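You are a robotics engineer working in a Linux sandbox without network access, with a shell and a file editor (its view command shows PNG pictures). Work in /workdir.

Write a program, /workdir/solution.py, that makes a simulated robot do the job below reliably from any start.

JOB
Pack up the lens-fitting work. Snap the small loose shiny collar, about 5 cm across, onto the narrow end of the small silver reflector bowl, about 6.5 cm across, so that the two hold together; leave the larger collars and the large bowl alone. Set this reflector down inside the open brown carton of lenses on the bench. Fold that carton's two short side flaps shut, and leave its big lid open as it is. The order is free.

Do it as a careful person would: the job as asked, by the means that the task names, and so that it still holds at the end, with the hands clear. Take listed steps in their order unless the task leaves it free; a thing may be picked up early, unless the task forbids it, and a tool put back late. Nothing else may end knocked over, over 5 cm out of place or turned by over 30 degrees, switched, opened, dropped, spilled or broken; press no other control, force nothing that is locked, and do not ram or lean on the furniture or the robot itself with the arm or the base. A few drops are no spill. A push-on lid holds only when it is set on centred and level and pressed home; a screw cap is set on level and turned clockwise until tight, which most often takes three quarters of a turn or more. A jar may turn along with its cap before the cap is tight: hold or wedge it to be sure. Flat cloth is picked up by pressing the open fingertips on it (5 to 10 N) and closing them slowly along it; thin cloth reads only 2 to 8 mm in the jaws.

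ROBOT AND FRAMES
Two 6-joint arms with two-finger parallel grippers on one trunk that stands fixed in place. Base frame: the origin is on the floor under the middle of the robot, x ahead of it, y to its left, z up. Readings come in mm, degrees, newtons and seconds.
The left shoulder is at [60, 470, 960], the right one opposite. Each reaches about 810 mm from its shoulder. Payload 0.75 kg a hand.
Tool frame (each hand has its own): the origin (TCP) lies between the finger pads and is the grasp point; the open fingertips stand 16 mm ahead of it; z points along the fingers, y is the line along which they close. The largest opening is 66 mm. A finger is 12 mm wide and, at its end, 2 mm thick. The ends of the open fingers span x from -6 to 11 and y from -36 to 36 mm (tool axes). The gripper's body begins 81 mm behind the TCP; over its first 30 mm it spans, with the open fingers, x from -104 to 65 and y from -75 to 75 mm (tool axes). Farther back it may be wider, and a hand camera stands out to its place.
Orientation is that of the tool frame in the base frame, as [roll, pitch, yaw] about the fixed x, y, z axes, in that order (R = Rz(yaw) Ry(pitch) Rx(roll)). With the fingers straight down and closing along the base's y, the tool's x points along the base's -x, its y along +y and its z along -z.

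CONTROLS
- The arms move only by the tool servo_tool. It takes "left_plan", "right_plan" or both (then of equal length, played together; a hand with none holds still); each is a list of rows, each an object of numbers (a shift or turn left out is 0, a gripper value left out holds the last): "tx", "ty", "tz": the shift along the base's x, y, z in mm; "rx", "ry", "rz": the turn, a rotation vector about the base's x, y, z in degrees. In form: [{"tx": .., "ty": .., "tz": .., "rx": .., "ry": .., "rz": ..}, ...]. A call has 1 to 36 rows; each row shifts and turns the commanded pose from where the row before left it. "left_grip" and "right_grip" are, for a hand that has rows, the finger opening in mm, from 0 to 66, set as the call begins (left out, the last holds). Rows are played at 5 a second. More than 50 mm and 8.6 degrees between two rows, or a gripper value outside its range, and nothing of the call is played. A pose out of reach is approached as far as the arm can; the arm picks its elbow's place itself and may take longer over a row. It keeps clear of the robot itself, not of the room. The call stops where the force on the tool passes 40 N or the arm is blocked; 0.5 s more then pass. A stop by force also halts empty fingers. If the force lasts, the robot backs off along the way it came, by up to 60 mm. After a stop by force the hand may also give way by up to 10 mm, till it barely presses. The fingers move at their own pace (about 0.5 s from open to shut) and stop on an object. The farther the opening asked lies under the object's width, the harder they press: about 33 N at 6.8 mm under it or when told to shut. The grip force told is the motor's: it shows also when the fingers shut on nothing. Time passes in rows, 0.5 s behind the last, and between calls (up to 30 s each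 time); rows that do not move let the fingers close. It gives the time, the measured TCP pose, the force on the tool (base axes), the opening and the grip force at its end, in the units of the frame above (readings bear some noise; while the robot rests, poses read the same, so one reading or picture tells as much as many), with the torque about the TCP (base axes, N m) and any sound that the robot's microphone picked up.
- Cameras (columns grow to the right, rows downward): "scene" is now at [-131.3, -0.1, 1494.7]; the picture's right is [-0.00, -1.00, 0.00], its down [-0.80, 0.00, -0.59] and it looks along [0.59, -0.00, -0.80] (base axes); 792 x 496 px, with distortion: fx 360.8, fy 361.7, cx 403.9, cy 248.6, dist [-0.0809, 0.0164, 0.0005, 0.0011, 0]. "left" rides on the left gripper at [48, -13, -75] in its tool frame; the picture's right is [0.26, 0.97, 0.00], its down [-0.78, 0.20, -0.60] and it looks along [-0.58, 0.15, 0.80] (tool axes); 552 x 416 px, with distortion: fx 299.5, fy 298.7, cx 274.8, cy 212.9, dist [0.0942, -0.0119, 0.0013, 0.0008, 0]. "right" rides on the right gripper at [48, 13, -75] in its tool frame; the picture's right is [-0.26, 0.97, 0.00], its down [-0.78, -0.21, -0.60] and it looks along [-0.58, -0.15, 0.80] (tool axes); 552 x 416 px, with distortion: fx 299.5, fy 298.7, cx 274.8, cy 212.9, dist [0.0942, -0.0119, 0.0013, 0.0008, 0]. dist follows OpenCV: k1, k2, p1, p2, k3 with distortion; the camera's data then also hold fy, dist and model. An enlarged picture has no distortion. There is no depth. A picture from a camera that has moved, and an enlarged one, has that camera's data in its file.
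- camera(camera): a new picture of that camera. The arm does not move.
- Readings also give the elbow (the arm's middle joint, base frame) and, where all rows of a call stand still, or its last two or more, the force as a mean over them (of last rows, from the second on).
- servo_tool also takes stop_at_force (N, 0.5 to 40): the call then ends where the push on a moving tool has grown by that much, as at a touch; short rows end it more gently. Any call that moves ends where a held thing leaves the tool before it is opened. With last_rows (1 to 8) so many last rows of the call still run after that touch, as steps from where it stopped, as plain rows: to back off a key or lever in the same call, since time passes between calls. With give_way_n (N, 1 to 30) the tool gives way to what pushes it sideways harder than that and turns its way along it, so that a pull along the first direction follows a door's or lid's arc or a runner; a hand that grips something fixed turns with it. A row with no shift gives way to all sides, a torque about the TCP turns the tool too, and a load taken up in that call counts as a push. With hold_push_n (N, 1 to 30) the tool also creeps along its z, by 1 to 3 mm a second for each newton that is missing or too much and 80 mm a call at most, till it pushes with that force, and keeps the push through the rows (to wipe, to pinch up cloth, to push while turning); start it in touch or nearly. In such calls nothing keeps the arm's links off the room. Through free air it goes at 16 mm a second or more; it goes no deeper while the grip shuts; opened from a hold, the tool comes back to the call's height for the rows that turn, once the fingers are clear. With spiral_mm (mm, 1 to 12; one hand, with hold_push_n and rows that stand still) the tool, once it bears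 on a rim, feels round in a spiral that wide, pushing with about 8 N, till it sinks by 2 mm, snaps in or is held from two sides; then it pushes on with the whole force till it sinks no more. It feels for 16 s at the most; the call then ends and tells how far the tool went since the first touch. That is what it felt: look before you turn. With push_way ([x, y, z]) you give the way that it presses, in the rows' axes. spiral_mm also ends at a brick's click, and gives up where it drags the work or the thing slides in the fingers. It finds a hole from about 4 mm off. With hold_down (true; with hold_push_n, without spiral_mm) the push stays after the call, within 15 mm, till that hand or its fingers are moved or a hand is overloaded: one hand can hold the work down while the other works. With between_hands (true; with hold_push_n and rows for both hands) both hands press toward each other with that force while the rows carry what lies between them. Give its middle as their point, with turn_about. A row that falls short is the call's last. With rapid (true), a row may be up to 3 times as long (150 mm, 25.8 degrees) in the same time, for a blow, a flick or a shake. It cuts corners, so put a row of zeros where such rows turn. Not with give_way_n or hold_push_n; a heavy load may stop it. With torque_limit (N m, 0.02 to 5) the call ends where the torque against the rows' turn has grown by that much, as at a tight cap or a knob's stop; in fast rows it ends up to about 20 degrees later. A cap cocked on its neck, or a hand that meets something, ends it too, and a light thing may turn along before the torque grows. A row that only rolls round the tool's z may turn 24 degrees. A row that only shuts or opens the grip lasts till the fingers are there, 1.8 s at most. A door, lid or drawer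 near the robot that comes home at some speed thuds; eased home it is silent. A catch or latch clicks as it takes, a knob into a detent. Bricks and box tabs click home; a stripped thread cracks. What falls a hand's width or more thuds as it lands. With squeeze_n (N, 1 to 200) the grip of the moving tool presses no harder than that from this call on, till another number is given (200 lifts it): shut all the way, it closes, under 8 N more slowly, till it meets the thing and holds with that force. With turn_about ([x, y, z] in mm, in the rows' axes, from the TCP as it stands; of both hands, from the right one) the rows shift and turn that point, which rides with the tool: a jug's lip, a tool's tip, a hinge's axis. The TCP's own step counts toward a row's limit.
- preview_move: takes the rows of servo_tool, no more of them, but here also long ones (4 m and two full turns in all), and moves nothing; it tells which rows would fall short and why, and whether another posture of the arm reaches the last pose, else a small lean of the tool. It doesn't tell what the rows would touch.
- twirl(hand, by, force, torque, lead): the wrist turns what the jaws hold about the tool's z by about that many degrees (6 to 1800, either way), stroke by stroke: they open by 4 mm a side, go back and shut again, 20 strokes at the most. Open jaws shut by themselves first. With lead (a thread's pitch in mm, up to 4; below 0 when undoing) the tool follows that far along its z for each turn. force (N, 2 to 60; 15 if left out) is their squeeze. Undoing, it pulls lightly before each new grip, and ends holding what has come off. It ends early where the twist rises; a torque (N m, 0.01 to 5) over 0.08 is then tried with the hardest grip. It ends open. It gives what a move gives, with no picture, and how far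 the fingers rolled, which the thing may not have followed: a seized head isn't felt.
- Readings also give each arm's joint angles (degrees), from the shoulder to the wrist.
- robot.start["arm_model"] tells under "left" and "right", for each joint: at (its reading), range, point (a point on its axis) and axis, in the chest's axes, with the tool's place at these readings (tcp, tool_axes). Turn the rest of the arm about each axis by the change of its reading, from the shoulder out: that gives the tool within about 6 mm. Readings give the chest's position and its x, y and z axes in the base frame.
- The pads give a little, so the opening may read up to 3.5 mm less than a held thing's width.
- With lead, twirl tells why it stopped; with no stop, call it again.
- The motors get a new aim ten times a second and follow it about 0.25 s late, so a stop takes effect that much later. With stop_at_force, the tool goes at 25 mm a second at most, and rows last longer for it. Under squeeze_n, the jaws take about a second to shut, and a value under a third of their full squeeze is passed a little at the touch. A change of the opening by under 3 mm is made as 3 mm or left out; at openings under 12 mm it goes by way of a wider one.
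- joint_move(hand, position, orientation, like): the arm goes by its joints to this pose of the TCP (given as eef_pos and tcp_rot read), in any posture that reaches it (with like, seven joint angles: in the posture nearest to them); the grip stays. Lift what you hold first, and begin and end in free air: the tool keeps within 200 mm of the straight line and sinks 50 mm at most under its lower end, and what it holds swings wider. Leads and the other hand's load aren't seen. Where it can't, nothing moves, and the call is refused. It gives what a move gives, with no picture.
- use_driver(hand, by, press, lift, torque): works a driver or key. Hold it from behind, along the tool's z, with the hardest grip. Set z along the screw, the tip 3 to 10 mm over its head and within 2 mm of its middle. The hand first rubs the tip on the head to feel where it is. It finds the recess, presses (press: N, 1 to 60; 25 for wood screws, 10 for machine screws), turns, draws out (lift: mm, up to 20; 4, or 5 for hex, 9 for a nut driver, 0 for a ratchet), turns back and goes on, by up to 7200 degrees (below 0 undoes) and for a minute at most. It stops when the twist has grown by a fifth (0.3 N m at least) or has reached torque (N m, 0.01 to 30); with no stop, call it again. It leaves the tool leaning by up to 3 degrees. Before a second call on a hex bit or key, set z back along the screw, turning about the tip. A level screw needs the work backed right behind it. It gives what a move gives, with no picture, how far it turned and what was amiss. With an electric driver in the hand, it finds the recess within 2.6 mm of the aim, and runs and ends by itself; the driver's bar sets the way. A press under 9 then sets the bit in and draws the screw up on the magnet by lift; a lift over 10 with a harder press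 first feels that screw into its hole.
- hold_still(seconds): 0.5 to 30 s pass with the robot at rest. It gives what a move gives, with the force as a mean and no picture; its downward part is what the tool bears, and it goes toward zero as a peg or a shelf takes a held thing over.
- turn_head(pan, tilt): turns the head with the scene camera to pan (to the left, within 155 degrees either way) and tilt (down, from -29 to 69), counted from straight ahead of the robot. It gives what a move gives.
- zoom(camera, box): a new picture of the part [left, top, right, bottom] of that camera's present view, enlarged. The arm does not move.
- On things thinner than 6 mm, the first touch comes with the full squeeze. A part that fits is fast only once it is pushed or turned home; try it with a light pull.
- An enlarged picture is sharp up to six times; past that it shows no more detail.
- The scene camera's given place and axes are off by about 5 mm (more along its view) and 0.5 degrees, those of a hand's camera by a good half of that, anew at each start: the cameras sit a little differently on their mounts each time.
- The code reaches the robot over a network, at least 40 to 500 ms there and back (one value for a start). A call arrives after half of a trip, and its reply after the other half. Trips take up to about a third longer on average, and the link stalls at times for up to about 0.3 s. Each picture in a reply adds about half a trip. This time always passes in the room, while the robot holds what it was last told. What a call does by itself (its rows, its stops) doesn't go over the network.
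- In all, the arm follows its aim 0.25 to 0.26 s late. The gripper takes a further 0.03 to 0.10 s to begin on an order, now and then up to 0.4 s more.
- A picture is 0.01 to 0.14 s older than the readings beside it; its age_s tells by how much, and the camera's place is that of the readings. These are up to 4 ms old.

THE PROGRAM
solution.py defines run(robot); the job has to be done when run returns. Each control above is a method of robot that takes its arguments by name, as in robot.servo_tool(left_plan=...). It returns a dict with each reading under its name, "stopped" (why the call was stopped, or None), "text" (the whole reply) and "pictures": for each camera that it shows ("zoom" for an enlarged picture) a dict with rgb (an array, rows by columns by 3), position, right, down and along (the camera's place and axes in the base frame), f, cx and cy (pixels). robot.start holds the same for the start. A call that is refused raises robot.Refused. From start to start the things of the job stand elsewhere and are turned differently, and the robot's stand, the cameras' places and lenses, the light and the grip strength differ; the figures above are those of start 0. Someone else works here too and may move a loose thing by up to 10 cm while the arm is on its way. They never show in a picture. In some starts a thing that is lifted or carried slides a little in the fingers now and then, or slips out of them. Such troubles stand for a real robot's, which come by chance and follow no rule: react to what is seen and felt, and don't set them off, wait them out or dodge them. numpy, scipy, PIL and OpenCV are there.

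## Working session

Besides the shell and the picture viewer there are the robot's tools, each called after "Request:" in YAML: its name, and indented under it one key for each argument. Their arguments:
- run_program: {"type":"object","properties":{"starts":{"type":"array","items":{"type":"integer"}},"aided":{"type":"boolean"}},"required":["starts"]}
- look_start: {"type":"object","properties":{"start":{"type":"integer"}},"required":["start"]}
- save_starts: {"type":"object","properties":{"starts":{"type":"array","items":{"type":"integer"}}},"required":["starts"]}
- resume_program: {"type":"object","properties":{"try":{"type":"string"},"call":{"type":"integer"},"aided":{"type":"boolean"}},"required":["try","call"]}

Start 0 reads:
clock: 0.0
left_eef_pos: [323.7, 722.6, 1078.9]
left_tcp_rot: [-178.7, -1.5, -179.9]
left_contact_force: [0.1, -0.8, -0.9]
left_torque: [0.03, -0.03, -0.02]
left_opening: 66.0
left_finger_force: 0.0
left_joint angles: [-43.8, 2.5, 0.0, 83.4, -0.1, 96.1, -43.7]
left_elbow: [112.9, 520.1, 1257.0]
right_eef_pos: [315.8, -161.1, 1067.3]
right_tcp_rot: [-179.6, -0.3, -179.9]
right_contact_force: [0.1, -0.7, 0.2]
right_torque: [-0.01, 0.09, -0.01]
right_opening: 66.0
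right_finger_force: 0.1
right_joint angles: [50.4, 8.5, 0.0, 77.8, 0.0, 94.1, 50.2]
right_elbow: [126.1, -390.0, 1248.1]
chest position: [-0.0, -0.0, 960.0]
chest axes: [[1.0, -0.0002, 0.0], [0.0002, 1.0, 0.0], [0.0, 0.0, 1.0]]
head pan, tilt: [-0.1, 53.5]
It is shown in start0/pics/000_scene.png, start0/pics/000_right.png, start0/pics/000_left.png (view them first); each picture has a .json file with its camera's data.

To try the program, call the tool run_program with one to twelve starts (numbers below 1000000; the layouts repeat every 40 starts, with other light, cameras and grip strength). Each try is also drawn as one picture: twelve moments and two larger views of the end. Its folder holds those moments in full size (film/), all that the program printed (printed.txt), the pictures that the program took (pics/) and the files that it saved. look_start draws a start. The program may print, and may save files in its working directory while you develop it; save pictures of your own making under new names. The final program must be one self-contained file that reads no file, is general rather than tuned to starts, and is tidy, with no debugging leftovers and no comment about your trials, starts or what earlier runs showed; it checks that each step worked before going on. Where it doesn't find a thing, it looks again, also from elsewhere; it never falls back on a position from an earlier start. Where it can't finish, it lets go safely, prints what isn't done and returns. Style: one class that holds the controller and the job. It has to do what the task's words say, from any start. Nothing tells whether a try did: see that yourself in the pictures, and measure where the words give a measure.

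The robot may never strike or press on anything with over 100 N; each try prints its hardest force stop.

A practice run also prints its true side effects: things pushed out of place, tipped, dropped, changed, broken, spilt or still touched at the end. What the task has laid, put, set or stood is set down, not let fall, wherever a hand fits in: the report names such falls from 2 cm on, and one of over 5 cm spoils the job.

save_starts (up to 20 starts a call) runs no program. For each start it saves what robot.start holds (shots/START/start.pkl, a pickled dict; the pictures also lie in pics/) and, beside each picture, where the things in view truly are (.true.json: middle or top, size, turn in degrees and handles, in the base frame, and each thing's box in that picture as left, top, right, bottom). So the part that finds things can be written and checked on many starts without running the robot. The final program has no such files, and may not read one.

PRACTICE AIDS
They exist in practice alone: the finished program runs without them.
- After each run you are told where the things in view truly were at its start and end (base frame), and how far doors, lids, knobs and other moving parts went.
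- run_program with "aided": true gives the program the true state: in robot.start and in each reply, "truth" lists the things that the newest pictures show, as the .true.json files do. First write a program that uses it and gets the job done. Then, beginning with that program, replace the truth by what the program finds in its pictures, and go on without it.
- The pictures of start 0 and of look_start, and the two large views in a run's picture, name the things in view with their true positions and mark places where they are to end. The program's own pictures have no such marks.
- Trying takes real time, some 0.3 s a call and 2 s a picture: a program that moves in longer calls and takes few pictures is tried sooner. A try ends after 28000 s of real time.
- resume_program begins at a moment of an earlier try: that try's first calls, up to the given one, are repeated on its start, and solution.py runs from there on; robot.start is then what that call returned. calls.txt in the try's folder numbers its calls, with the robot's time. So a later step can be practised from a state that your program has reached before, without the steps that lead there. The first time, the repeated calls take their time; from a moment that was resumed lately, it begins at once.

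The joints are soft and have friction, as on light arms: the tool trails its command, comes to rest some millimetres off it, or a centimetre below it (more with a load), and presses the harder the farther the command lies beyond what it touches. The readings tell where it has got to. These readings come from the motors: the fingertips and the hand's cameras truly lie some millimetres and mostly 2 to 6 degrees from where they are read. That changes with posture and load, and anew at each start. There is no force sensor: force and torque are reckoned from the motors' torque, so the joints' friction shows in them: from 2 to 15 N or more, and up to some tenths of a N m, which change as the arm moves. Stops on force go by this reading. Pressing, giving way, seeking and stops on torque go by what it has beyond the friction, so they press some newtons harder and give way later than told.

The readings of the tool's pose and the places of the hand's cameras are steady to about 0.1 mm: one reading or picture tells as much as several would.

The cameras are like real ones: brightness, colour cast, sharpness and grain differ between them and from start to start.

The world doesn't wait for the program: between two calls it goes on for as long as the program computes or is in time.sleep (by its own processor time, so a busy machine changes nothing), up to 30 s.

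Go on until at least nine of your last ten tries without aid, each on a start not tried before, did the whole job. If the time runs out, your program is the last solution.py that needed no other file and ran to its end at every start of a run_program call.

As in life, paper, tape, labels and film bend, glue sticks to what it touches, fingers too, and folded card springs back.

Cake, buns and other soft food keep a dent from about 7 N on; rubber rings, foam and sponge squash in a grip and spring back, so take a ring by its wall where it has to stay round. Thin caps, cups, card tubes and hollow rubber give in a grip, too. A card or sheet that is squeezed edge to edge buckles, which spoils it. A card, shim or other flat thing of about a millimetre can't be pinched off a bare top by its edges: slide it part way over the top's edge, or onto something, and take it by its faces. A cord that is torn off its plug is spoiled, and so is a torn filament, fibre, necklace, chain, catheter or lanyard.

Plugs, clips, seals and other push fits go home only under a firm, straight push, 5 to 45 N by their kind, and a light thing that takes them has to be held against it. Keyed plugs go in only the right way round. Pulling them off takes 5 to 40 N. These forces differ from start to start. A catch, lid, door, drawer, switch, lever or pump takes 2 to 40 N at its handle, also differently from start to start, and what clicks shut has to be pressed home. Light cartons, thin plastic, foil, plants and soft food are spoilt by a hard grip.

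```bash
cd /workdir; ls -laR . | head -50; cat start0/pics/*.json; nproc; free -g; python3 -V; pip list 2>/dev/null
```

```text
.:
total 16
drwxr-xr-x  4 agent agent 4096 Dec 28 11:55 .
drwxr-xr-x 22 root  root  4096 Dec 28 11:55 ..
drwxr-xr-x  2 agent agent 4096 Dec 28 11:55 pics
drwxr-xr-x  3 agent agent 4096 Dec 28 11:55 start0

./pics:
total 8
drwxr-xr-x 2 agent agent 4096 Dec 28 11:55 .
drwxr-xr-x 4 agent agent 4096 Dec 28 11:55 ..

./start0:
total 12
drwxr-xr-x 3 agent agent 4096 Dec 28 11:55 .
drwxr-xr-x 4 agent agent 4096 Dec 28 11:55 ..
drwxr-xr-x 2 agent agent 4096 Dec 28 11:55 pics

./start0/pics:
total 1252
drwxr-xr-x 2 agent agent   4096 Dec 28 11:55 .
drwxr-xr-x 3 agent agent   4096 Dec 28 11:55 ..
-rw-r--r-- 1 agent agent    272 Jan  1  1970 000_left.json
-rw-r--r-- 1 agent agent 297437 Jan  1  1970 000_left.png
-rw-r--r-- 1 agent agent    276 Jan  1  1970 000_right.json
-rw-r--r-- 1 agent agent 345880 Jan  1  1970 000_right.png
-rw-r--r-- 1 agent agent    272 Jan  1  1970 000_scene.json
-rw-r--r-- 1 agent agent 611359 Jan  1  1970 000_scene.png
{"position": [276.6, 711.4, 1155.2], "right": [-0.256, 0.9665, -0.0154], "down": [0.79, 0.2184, 0.5728], "along": [0.5571, 0.1344, -0.8195], "f": 299.5, "cx": 274.8, "cy": 212.9, "fy": 298.7, "dist": [0.0942, -0.0119, 0.0013, 0.0008, 0], "model": "radial", "age_s": 0.139}{"position": [268.6, -148.4, 1142.1], "right": [0.2552, 0.9668, -0.0062], "down": [0.7784, -0.2017, 0.5946], "along": [0.5736, -0.1566, -0.804], "f": 299.5, "cx": 274.8, "cy": 212.9, "fy": 298.7, "dist": [0.0942, -0.0119, 0.0013, 0.0008, 0], "model": "radial", "age_s": 0.125}{"position": [-131.3, -0.1, 1494.7], "right": [-0.0016, -1.0, 0.0], "down": [-0.8038, 0.0012, -0.5949], "along": [0.5949, -0.0009, -0.8038], "f": 360.8, "cx": 403.9, "cy": 248.6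, "fy": 361.7, "dist": [-0.0809, 0.0164, 0.0005, 0.0011, 0], "model": "radial", "age_s": 0.114}2
               total        used        free      shared  buff/cache   available
Mem:               3           0           3           0           0           3
Swap:              0           0           0
Python 3.13.15
```

View /workdir/start0/pics/000_scene.png

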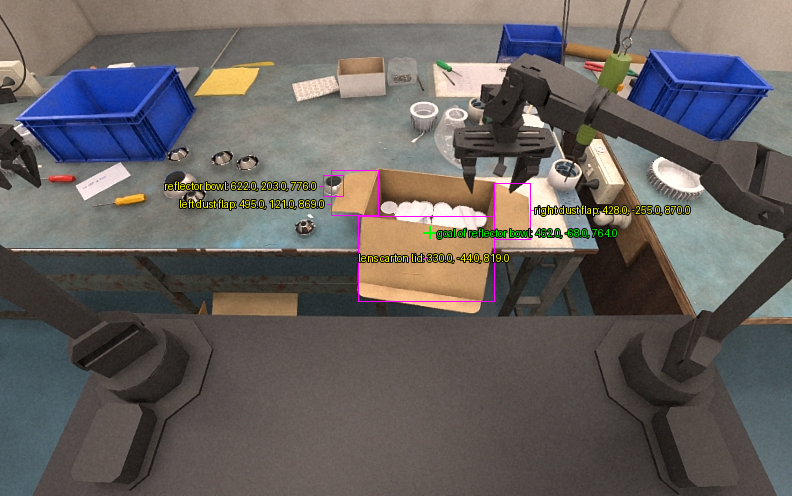

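View /workdir/start0/pics/000_right.png

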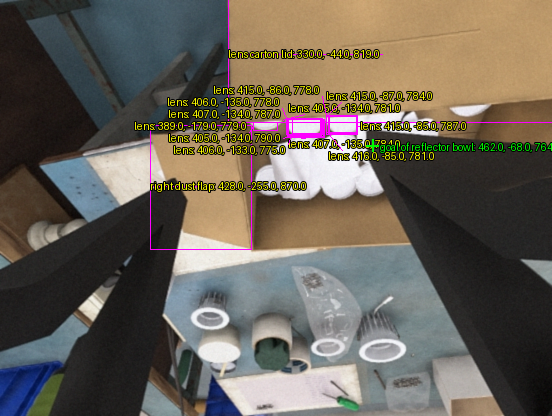

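View /workdir/start0/pics/000_left.png

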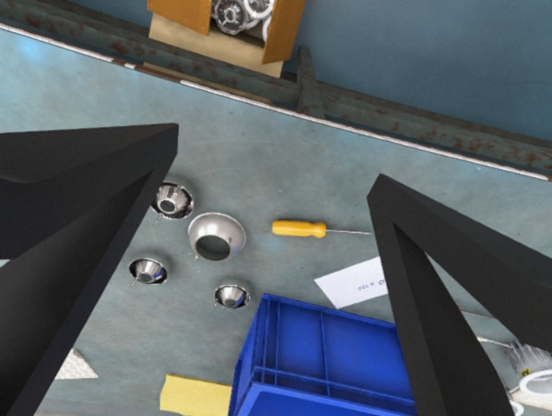

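Request:
save_starts:
  starts: [0,1,2,3,4,5,6,7,8,9,10,11,12,13,14,15,16,17,18,19]

```text
shots/0: start.pkl, pics/000_scene.true.json, pics/000_right.true.json, pics/000_left.true.json
shots/1: start.pkl, pics/000_scene.true.json, pics/000_right.true.json, pics/000_left.true.json
shots/2: start.pkl, pics/000_scene.true.json, pics/000_right.true.json, pics/000_left.true.json
shots/3: start.pkl, pics/000_scene.true.json, pics/000_right.true.json, pics/000_left.true.json
shots/4: start.pkl, pics/000_scene.true.json, pics/000_right.true.json, pics/000_left.true.json
shots/5: start.pkl, pics/000_scene.true.json, pics/000_right.true.json, pics/000_left.true.json
shots/6: start.pkl, pics/000_scene.true.json, pics/000_right.true.json, pics/000_left.true.json
shots/7: start.pkl, pics/000_scene.true.json, pics/000_right.true.json, pics/000_left.true.json
shots/8: start.pkl, pics/000_scene.true.json, pics/000_right.true.json, pics/000_left.true.json
shots/9: start.pkl, pics/000_scene.true.json, pics/000_right.true.json, pics/000_left.true.json
shots/10: start.pkl, pics/000_scene.true.json, pics/000_right.true.json, pics/000_left.true.json
shots/11: start.pkl, pics/000_scene.true.json, pics/000_right.true.json, pics/000_left.true.json
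shots/12: start.pkl, pics/000_scene.true.json, pics/000_right.true.json, pics/000_left.true.json
shots/13: start.pkl, pics/000_scene.true.json, pics/000_right.true.json, pics/000_left.true.json
shots/14: start.pkl, pics/000_scene.true.json, pics/000_right.true.json, pics/000_left.true.json
shots/15: start.pkl, pics/000_scene.true.json, pics/000_right.true.json, pics/000_left.true.json
shots/16: start.pkl, pics/000_scene.true.json, pics/000_right.true.json, pics/000_left.true.json
shots/17: start.pkl, pics/000_scene.true.json, pics/000_right.true.json, pics/000_left.true.json
shots/18: start.pkl, pics/000_scene.true.json, pics/000_right.true.json, pics/000_left.true.json
shots/19: start.pkl, pics/000_scene.true.json, pics/000_right.true.json, pics/000_left.true.json
```

Request:
look_start:
  start: 1

```text
clock: 0.0
left_eef_pos: [342.7, 699.8, 1054.5]
left_tcp_rot: [-178.7, -1.6, -180.0]
left_contact_force: [0.4, -0.4, 0.0]
left_torque: [0.01, 0.05, -0.01]
left_opening: 66.0
left_finger_force: 0.0
left_joint angles: [-39.1, 2.3, 0.0, 88.3, 0.0, 91.4, -39.1]
left_elbow: [116.0, 515.1, 1256.9]
right_eef_pos: [310.4, -171.0, 1066.5]
right_tcp_rot: [-179.5, -0.4, -179.9]
right_contact_force: [-0.9, 0.5, -0.6]
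right_torque: [-0.01, -0.02, 0.01]
right_opening: 66.0
right_finger_force: 0.1
right_joint angles: [50.1, 6.4, 0.0, 80.7, 0.0, 93.6, 49.9]
right_elbow: [120.1, -399.1, 1251.1]
chest position: [-0.1, 0.0, 960.1]
chest axes: [[1.0, 0.0, 0.0], [0.0, 1.0, 0.0], [0.0, 0.0, 1.0]]
head pan, tilt: [5.6, 38.5]
pictures: runs/002_start1/pics/000_scene.png, runs/002_start1/pics/000_right.png, runs/002_start1/pics/000_left.png
```

Request:
save_starts:
  starts: [20,21,22,23,24,25,26,27,28,29,30,31,32,33,34,35,36,37,38,39]

```text
shots/20: start.pkl, pics/000_scene.true.json, pics/000_right.true.json, pics/000_left.true.json
shots/21: start.pkl, pics/000_scene.true.json, pics/000_right.true.json, pics/000_left.true.json
shots/22: start.pkl, pics/000_scene.true.json, pics/000_right.true.json, pics/000_left.true.json
shots/23: start.pkl, pics/000_scene.true.json, pics/000_right.true.json, pics/000_left.true.json
shots/24: start.pkl, pics/000_scene.true.json, pics/000_right.true.json, pics/000_left.true.json
shots/25: start.pkl, pics/000_scene.true.json, pics/000_right.true.json, pics/000_left.true.json
shots/26: start.pkl, pics/000_scene.true.json, pics/000_right.true.json, pics/000_left.true.json
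shots/27: start.pkl, pics/000_scene.true.json, pics/000_right.true.json, pics/000_left.true.json
shots/28: start.pkl, pics/000_scene.true.json, pics/000_right.true.json, pics/000_left.true.json
shots/29: start.pkl, pics/000_scene.true.json, pics/000_right.true.json, pics/000_left.true.json
shots/30: start.pkl, pics/000_scene.true.json, pics/000_right.true.json, pics/000_left.true.json
shots/31: start.pkl, pics/000_scene.true.json, pics/000_right.true.json, pics/000_left.true.json
shots/32: start.pkl, pics/000_scene.true.json, pics/000_right.true.json, pics/000_left.true.json
shots/33: start.pkl, pics/000_scene.true.json, pics/000_right.true.json, pics/000_left.true.json
shots/34: start.pkl, pics/000_scene.true.json, pics/000_right.true.json, pics/000_left.true.json
shots/35: start.pkl, pics/000_scene.true.json, pics/000_right.true.json, pics/000_left.true.json
shots/36: start.pkl, pics/000_scene.true.json, pics/000_right.true.json, pics/000_left.true.json
shots/37: start.pkl, pics/000_scene.true.json, pics/000_right.true.json, pics/000_left.true.json
shots/38: start.pkl, pics/000_scene.true.json, pics/000_right.true.json, pics/000_left.true.json
shots/39: start.pkl, pics/000_scene.true.json, pics/000_right.true.json, pics/000_left.true.json
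```

```bash
cd /workdir; ls -R shots/0 runs; cat shots/0/pics/000_scene.true.json; echo; cat shots/0/pics/000_left.true.json; echo; cat shots/0/pics/000_right.true.json | head -c 3000; python3 -c "
import pickle
s=pickle.load(open('shots/0/start.pkl','rb'))
for k,v in s.items():
    if k=='pictures':
        for c,p in v.items(): print(c,{a:(b if a!='rgb' else b.shape) for a,b in p.items()})
    else: print(k,':',v)
"
```

```text
runs:
002_start1

runs/002_start1:
pics

runs/002_start1/pics:
000_left.json
000_left.png
000_right.json
000_right.png
000_scene.json
000_scene.png

shots/0:
pics
start.pkl

shots/0/pics:
000_left.json
000_left.png
000_left.true.json
000_right.json
000_right.png
000_right.true.json
000_scene.json
000_scene.png
000_scene.true.json
{"time_s": 0.0, "things": [{"name": "reflector bowl", "centre": [622.0, 203.0, 776.0], "size": [69.0, 66.0, 33.0], "yaw": 97.0, "tilt": 0, "foot_top_z": [760.0, 793.0], "box": [323, 175, 343, 196]}, {"name": "lens carton", "top": [462.0, -68.0, 764.0], "size": [288.0, 156.0], "yaw": -90.0}, {"name": "right dust flap", "centre": [428.0, -255.0, 870.0], "handles": [[423.0, -290.0, 860.0]], "moves": "turns", "axis": [0.98, -0.17, 0.0], "pivot": [356.0, -200.0, 882.0], "now": 196.1, "shut_open": [0.0, 190.0], "box": [494, 183, 530, 239]}, {"name": "left dust flap", "centre": [495.0, 121.0, 869.0], "handles": [[502.0, 157.0, 860.0]], "moves": "turns", "axis": [-0.98, 0.17, 0.0], "pivot": [408.0, 94.0, 879.0], "now": 193.4, "shut_open": [0.0, 190.0], "box": [331, 170, 378, 215]}, {"name": "lens carton lid", "centre": [330.0, -44.0, 819.0], "handles": [[285.0, -37.0, 761.0]], "moves": "turns", "axis": [-0.17, -0.98, 0.01], "pivot": [405.0, 94.0, 882.0], "now": 232.2, "shut_open": [0.0, 190.0], "box": [358, 216, 494, 301]}, {"name":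 "lens", "centre": [405.0, -134.0, 790.0], "size": [45.0, 45.0, 3.0], "yaw": -83.0, "tilt": 1, "foot_top_z": [788.0, 792.0]}, {"name": "lens", "centre": [407.0, -134.0, 787.0], "size": [45.0, 45.0, 3.0], "yaw": -76.0, "tilt": 1, "foot_top_z": [785.0, 789.0]}, {"name": "lens", "centre": [407.0, -135.0, 784.0], "size": [45.0, 45.0, 3.0], "yaw": -87.0, "tilt": 1, "foot_top_z": [782.0, 786.0]}, {"name": "lens", "centre": [389.0, -179.0, 779.0], "size": [45.0, 45.0, 3.0], "yaw": -59.0, "tilt": 1, "foot_top_z": [777.0, 781.0]}, {"name": "lens", "centre": [405.0, -134.0, 781.0], "size": [45.0, 45.0, 3.0], "yaw": -23.0, "tilt": 1, "foot_top_z": [779.0, 783.0]}, {"name": "lens", "centre": [406.0, -135.0, 778.0], "size": [45.0, 45.0, 3.0], "yaw": -66.0, "tilt": 1, "foot_top_z": [776.0, 780.0]}, {"name": "lens", "centre": [415.0, -85.0, 787.0], "size": [45.0, 45.0, 3.0], "yaw": -73.0, "tilt": 1, "foot_top_z": [785.0, 788.0]}, {"name": "lens", "centre": [406.0, -133.0, 775.0], "size": [45.0, 45.0, 3.0], "yaw": -82.0, "tilt": 1, "foot_top_z": [773.0, 777.0]}, {"name": "lens", "centre": [415.0, -87.0, 784.0], "size": [45.0, 45.0, 3.0], "yaw": -78.0, "tilt": 1, "foot_top_z": [782.0, 785.0]}, {"name": "lens", "centre": [416.0, -85.0, 781.0], "size": [45.0, 45.0, 3.0], "yaw": -77.0, "tilt": 1, "foot_top_z": [779.0, 782.0]}, {"name": "lens", "centre": [415.0, -86.0, 778.0], "size": [45.0, 45.0, 3.0], "yaw": -4.0, "tilt": 1, "foot_top_z": [776.0, 779.0]}]}
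{"time_s": 0.0, "things": [{"name": "reflector bowl", "centre": [622.0, 203.0, 776.0], "size": [69.0, 66.0, 33.0], "yaw": 97.0, "tilt": 0, "foot_top_z": [760.0, 793.0]}, {"name": "lens carton", "top": [462.0, -68.0, 764.0], "size": [288.0, 156.0], "yaw": -90.0}, {"name": "right dust flap", "centre": [428.0, -255.0, 870.0], "handles": [[423.0, -290.0, 860.0]], "moves": "turns", "axis": [0.98, -0.17, 0.0], "pivot": [356.0, -200.0, 882.0], "now": 196.1, "shut_open": [0.0, 190.0]}, {"name": "left dust flap", "centre": [495.0, 121.0, 869.0], "handles": [[502.0, 157.0, 860.0]], "moves": "turns", "axis": [-0.98, 0.17, 0.0], "pivot": [408.0, 94.0, 879.0], "now": 193.4, "shut_open": [0.0, 190.0]}, {"name": "lens carton lid", "centre": [330.0, -44.0, 819.0], "handles": [[285.0, -37.0, 761.0]], "moves": "turns", "axis": [-0.17, -0.98, 0.01], "pivot": [405.0, 94.0, 882.0], "now": 232.2, "shut_open": [0.0, 190.0]}, {"name": "lens", "centre": [405.0, -134.0, 790.0], "size": [45.0, 45.0, 3.0], "yaw": -83.0, "tilt": 1, "foot_top_z": [788.0, 792.0]}, {"name": "lens", "centre": [407.0, -134.0, 787.0], "size": [45.0, 45.0, 3.0], "yaw": -76.0, "tilt": 1, "foot_top_z": [785.0, 789.0]}, {"name": "lens", "centre": [407.0, -135.0, 784.0], "size": [45.0, 45.0, 3.0], "yaw": -87.0, "tilt": 1, "foot_top_z": [782.0, 786.0]}, {"name": "lens", "centre": [389.0, -179.0, 779.0], "size": [45.0, 45.0, 3.0], "yaw": -59.0, "tilt": 1, "foot_top_z": [777.0, 781.0]}, {"name": "lens", "centre": [405.0, -134.0, 781.0], "size": [45.0, 45.0, 3.0], "yaw": -23.0, "tilt": 1, "foot_top_z": [779.0, 783.0]}, {"name": "lens", "centre": [406.0, -135.0, 778.0], "size": [45.0, 45.0, 3.0], "yaw": -66.0, "tilt": 1, "foot_top_z": [776.0, 780.0]}, {"name": "lens", "centre": [415.0, -85.0, 787.0], "size": [45.0, 45.0, 3.0], "yaw":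 -73.0, "tilt": 1, "foot_top_z": [785.0, 788.0]}, {"name": "lens", "centre": [406.0, -133.0, 775.0], "size": [45.0, 45.0, 3.0], "yaw": -82.0, "tilt": 1, "foot_top_z": [773.0, 777.0]}, {"name": "lens", "centre": [415.0, -87.0, 784.0], "size": [45.0, 45.0, 3.0], "yaw": -78.0, "tilt": 1, "foot_top_z": [782.0, 785.0]}, {"name": "lens", "centre": [416.0, -85.0, 781.0], "size": [45.0, 45.0, 3.0], "yaw": -77.0, "tilt": 1, "foot_top_z": [779.0, 782.0]}, {"name": "lens", "centre": [415.0, -86.0, 778.0], "size": [45.0, 45.0, 3.0], "yaw": -4.0, "tilt": 1, "foot_top_z": [776.0, 779.0]}]}
{"time_s": 0.0, "things": [{"name": "reflector bowl", "centre": [622.0, 203.0, 776.0], "size": [69.0, 66.0, 33.0], "yaw": 97.0, "tilt": 0, "foot_top_z": [760.0, 793.0]}, {"name": "lens carton", "top": [462.0, -68.0, 764.0], "size": [288.0, 156.0], "yaw": -90.0}, {"name": "right dust flap", "centre": [428.0, -255.0, 870.0], "handles": [[423.0, -290.0, 860.0]], "moves": "turns", "axis": [0.98, -0.17, 0.0], "pivot": [356.0, -200.0, 882.0], "now": 196.1, "shut_open": [0.0, 190.0], "box": [150, 125, 251, 249]}, {"name": "left dust flap", "centre": [495.0, 121.0, 869.0], "handles": [[502.0, 157.0, 860.0]], "moves": "turns", "axis": [-0.98, 0.17, 0.0], "pivot": [408.0, 94.0, 879.0], "now": 193.4, "shut_open": [0.0, 190.0]}, {"name": "lens carton lid", "centre": [330.0, -44.0, 819.0], "handles": [[285.0, -37.0, 761.0]], "moves": "turns", "axis": [-0.17, -0.98, 0.01], "pivot": [405.0, 94.0, 882.0], "now": 232.2, "shut_open": [0.0, 190.0], "box": [228, -14, 577, 122]}, {"name": "lens", "centre": [405.0, -134.0, 790.0], "size": [45.0, 45.0, 3.0], "yaw": -83.0, "tilt": 1, "foot_top_z": [788.0, 792.0], "box": [287, 119, 324, 137]}, {"name": "lens", "centre": [407.0, -134.0, 787.0], "size": [45.0, 45.0, 3.0], "yaw":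 -76.0, "tilt": 1, "foot_top_z": [785.0, 789.0], "box": [287, 118, 321, 137]}, {"name": "lens", "centre": [407.0, -135.0, 784.0], "size": [45.0, 45.0, 3.0], "yaw": -87.0, "tilt": 1, "foot_top_z": [782.0, 786.0], "box": [288, 119, 323, 136]}, {"name": "lens", "centre": [389.0, -179.0, 779.0], "size": [45.0, 45.0, 3.0], "yaw": -59.0, "tilt": 1, "foot_top_z": [777.0, 781.0], "box": [253, 122, 277, 130]}, {"name": "lens", "centre": [405.0, -134.0, 781.0], "size": [45.0, 45.0, 3.0], "yaw": -23.0, "tilt": 1, "foot_top_z": [779.0, 783.0], "box": [288, 118, 320, 135]}, {"name": "lens", "centre": [406.0, -135.0, 778.0], "size": [45.0, 45.0, 3.0], "yaw": -66.0, "tilt": 1, "foot_top_z": [776.0, 780.0], "box": [286, 118, 322, 134]}, {"name": "lens", "centre": [415.0, -85.0, 787.0], "size": [45.0, 45.0, 3.0], "yaw": -73.0, "tilt": 1, "foot_top_z": [785.0, 788.0], "box": [329, 116, 356, 133]}, {"name": "lens", "centre": [406.0, -133.0, 775.0], "size": [45.0, 45.0, 3.0], "yaw": -82.0, "tilt": 1, "foot_top_z": [773.0, 777.0], "box": [292, 119, 321, 133]}, {"name": "lens", "centre": [415.0, -87.0, 784.0], "size": [45.0, 45.0, 3.0], "yaw": -78.0, "tilt": 1, "foot_top_z": [782.0, 785.0], "box": [326, 116, 357, 134]}, {"name": "lens", "centre": [416.0, -85.0, 781.0], "size": [45.0, 45.0, 3.0], "yaw": -77.0, "tilt": 1, "foot_top_z": [779.0, 782.0], "box": [328, 115, 357, 133]}, {"name": "lens", "centre": [415.0, -86.0, 778.0], "size": [45.0, 45.0, 3.0], "yaw": -4.0, "tilt": 1, "foot_top_z": [776.0, 779.0], "box": [326, 115, 357, 132]}]}stopped : None
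text : clock: 0.0
left_eef_pos: [323.7, 722.6, 1078.9]
left_tcp_rot: [-178.7, -1.5, -179.9]
left_contact_force: [0.1, -0.8, -0.9]
left_torque: [0.03, -0.03, -0.02]
left_opening: 66.0
left_finger_force: 0.0
left_joint angles: [-43.8, 2.5, 0.0, 83.4, -0.1, 96.1, -43.7]
left_elbow: [112.9, 520.1, 1257.0]
right_eef_pos: [315.8, -161.1, 1067.3]
right_tcp_rot: [-179.6, -0.3, -179.9]
right_contact_force: [0.1, -0.7, 0.2]
right_torque: [-0.01, 0.09, -0.01]
right_opening: 66.0
right_finger_force: 0.1
right_joint angles: [50.4, 8.5, 0.0, 77.8, 0.0, 94.1, 50.2]
right_elbow: [126.1, -390.0, 1248.1]
chest position: [-0.0, -0.0, 960.0]
chest axes: [[1.0, -0.0002, 0.0], [0.0002, 1.0, 0.0], [0.0, 0.0, 1.0]]
head pan, tilt: [-0.1, 53.5]
clock : 0.0
left_eef_pos : [323.7, 722.6, 1078.9]
left_tcp_rot : [-178.7, -1.5, -179.9]
left_contact_force : [0.1, -0.8, -0.9]
left_torque : [0.03, -0.03, -0.02]
left_opening : 66.0
left_finger_force : 0.0
left_joint angles : [-43.8, 2.5, 0.0, 83.4, -0.1, 96.1, -43.7]
left_elbow : [112.9, 520.1, 1257.0]
right_eef_pos : [315.8, -161.1, 1067.3]
right_tcp_rot : [-179.6, -0.3, -179.9]
right_contact_force : [0.1, -0.7, 0.2]
right_torque : [-0.01, 0.09, -0.01]
right_opening : 66.0
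right_finger_force : 0.1
right_joint angles : [50.4, 8.5, 0.0, 77.8, 0.0, 94.1, 50.2]
right_elbow : [126.1, -390.0, 1248.1]
chest position : [-0.0, -0.0, 960.0]
chest axes : [[1.0, -0.0002, 0.0], [0.0002, 1.0, 0.0], [0.0, 0.0, 1.0]]
head pan, tilt : [-0.1, 53.5]
scene {'position': array([-1.3130e+02, -1.0000e-01,  1.4947e+03]), 'right': array([-0.0016, -1.    ,  0.    ]), 'down': array([-0.8038,  0.0012, -0.5949]), 'along': array([ 0.5949, -0.0009, -0.8038]), 'f': 360.8, 'cx': 403.9, 'cy': 248.6, 'fy': 361.7, 'dist': array([-0.0809,  0.0164,  0.0005,  0.0011,  0.    ]), 'model': 'radial', 'age_s': 0.114, 'rgb': (496, 792, 3)}
right {'position': array([ 268.6, -148.4, 1142.1]), 'right': array([ 0.2552,  0.9668, -0.0062]), 'down': array([ 0.7784, -0.2017,  0.5946]), 'along': array([ 0.5736, -0.1566, -0.804 ]), 'f': 299.5, 'cx': 274.8, 'cy': 212.9, 'fy': 298.7, 'dist': array([ 0.0942, -0.0119,  0.0013,  0.0008,  0.    ]), 'model': 'radial', 'age_s': 0.125, 'rgb': (416, 552, 3)}
left {'position': array([ 276.6,  711.4, 1155.2]), 'right': array([-0.256 ,  0.9665, -0.0154]), 'down': array([0.79  , 0.2184, 0.5728]), 'along': array([ 0.5571,  0.1344, -0.8195]), 'f': 299.5, 'cx': 274.8, 'cy': 212.9, 'fy': 298.7, 'dist': array([ 0.0942, -0.0119,  0.0013,  0.0008,  0.    ]), 'model': 'radial', 'age_s': 0.139, 'rgb': (416, 552, 3)}
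arm_model : {'left': {'at': [-43.76, 2.52, 0.0, 83.39, -0.09, 96.08, -43.73], 'range': [[-175.0, 175.0], [-104.0, 70.0], [0.0, 0.0], [2.0, 178.0], [-175.0, 175.0], [-105.0, 126.0], [-175.0, 175.0]], 'point': [[60.0, 470.0, -48.1], [60.0, 470.0, 0.0], [60.0, 470.0, 0.0], [112.5, 520.3, 297.1], [256.6, 658.2, 311.4], [328.6, 727.2, 318.5], [325.9, 724.8, 213.8]], 'axis': [[0.0, 0.0, -1.0], [-0.6916, 0.7223, 0.0], [0.0, 0.0, 0.0], [-0.6916, 0.7223, 0.0], [-0.7205, -0.6898, -0.0714], [-0.6917, 0.7222, 0.0016], [0.0262, 0.0229, 0.9994]], 'slides': [False, False, False, False, False, False, False], 'tcp': [323.5, 722.6, 118.9], 'tool_axes': [[-0.9997, -0.0011, 0.0254], [-0.0017, 0.9997, -0.0229], [-0.0254, -0.0229, -0.9994]]}, 'right': {'at': [50.38, 8.54, 0.0, 77.81, 0.04, 94.14, 50.22], 'range': [[-175.0, 175.0], [-104.0, 70.0], [0.0, 0.0], [2.0, 178.0], [-175.0, 175.0], [-105.0, 126.0], [-175.0, 175.0]], 'point': [[60.0, -470.0, -48.0], [60.0, -470.0, 0.0], [60.0, -470.0, 0.0], [126.0, -390.3, 287.8], [253.3, -236.6, 300.5], [316.9, -159.7, 306.9], [316.3, -160.4, 202.2]], 'axis': [[0.0, 0.0, 1.0], [-0.7703, 0.6377, 0.0], [0.0, 0.0, 0.0], [-0.7703, 0.6377, 0.0], [0.6364, 0.7687, 0.0636], [-0.7703, 0.6377, 0.0007], [-0.006, -0.0062, -1.0]], 'slides': [False, False, False, False, False, False, False], 'tcp': [315.8, -160.9, 107.2], 'tool_axes': [[-1.0, -0.002, 0.0052], [-0.002, 1.0, -0.0062], [-0.0052, -0.0062, -1.0]]}}
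```

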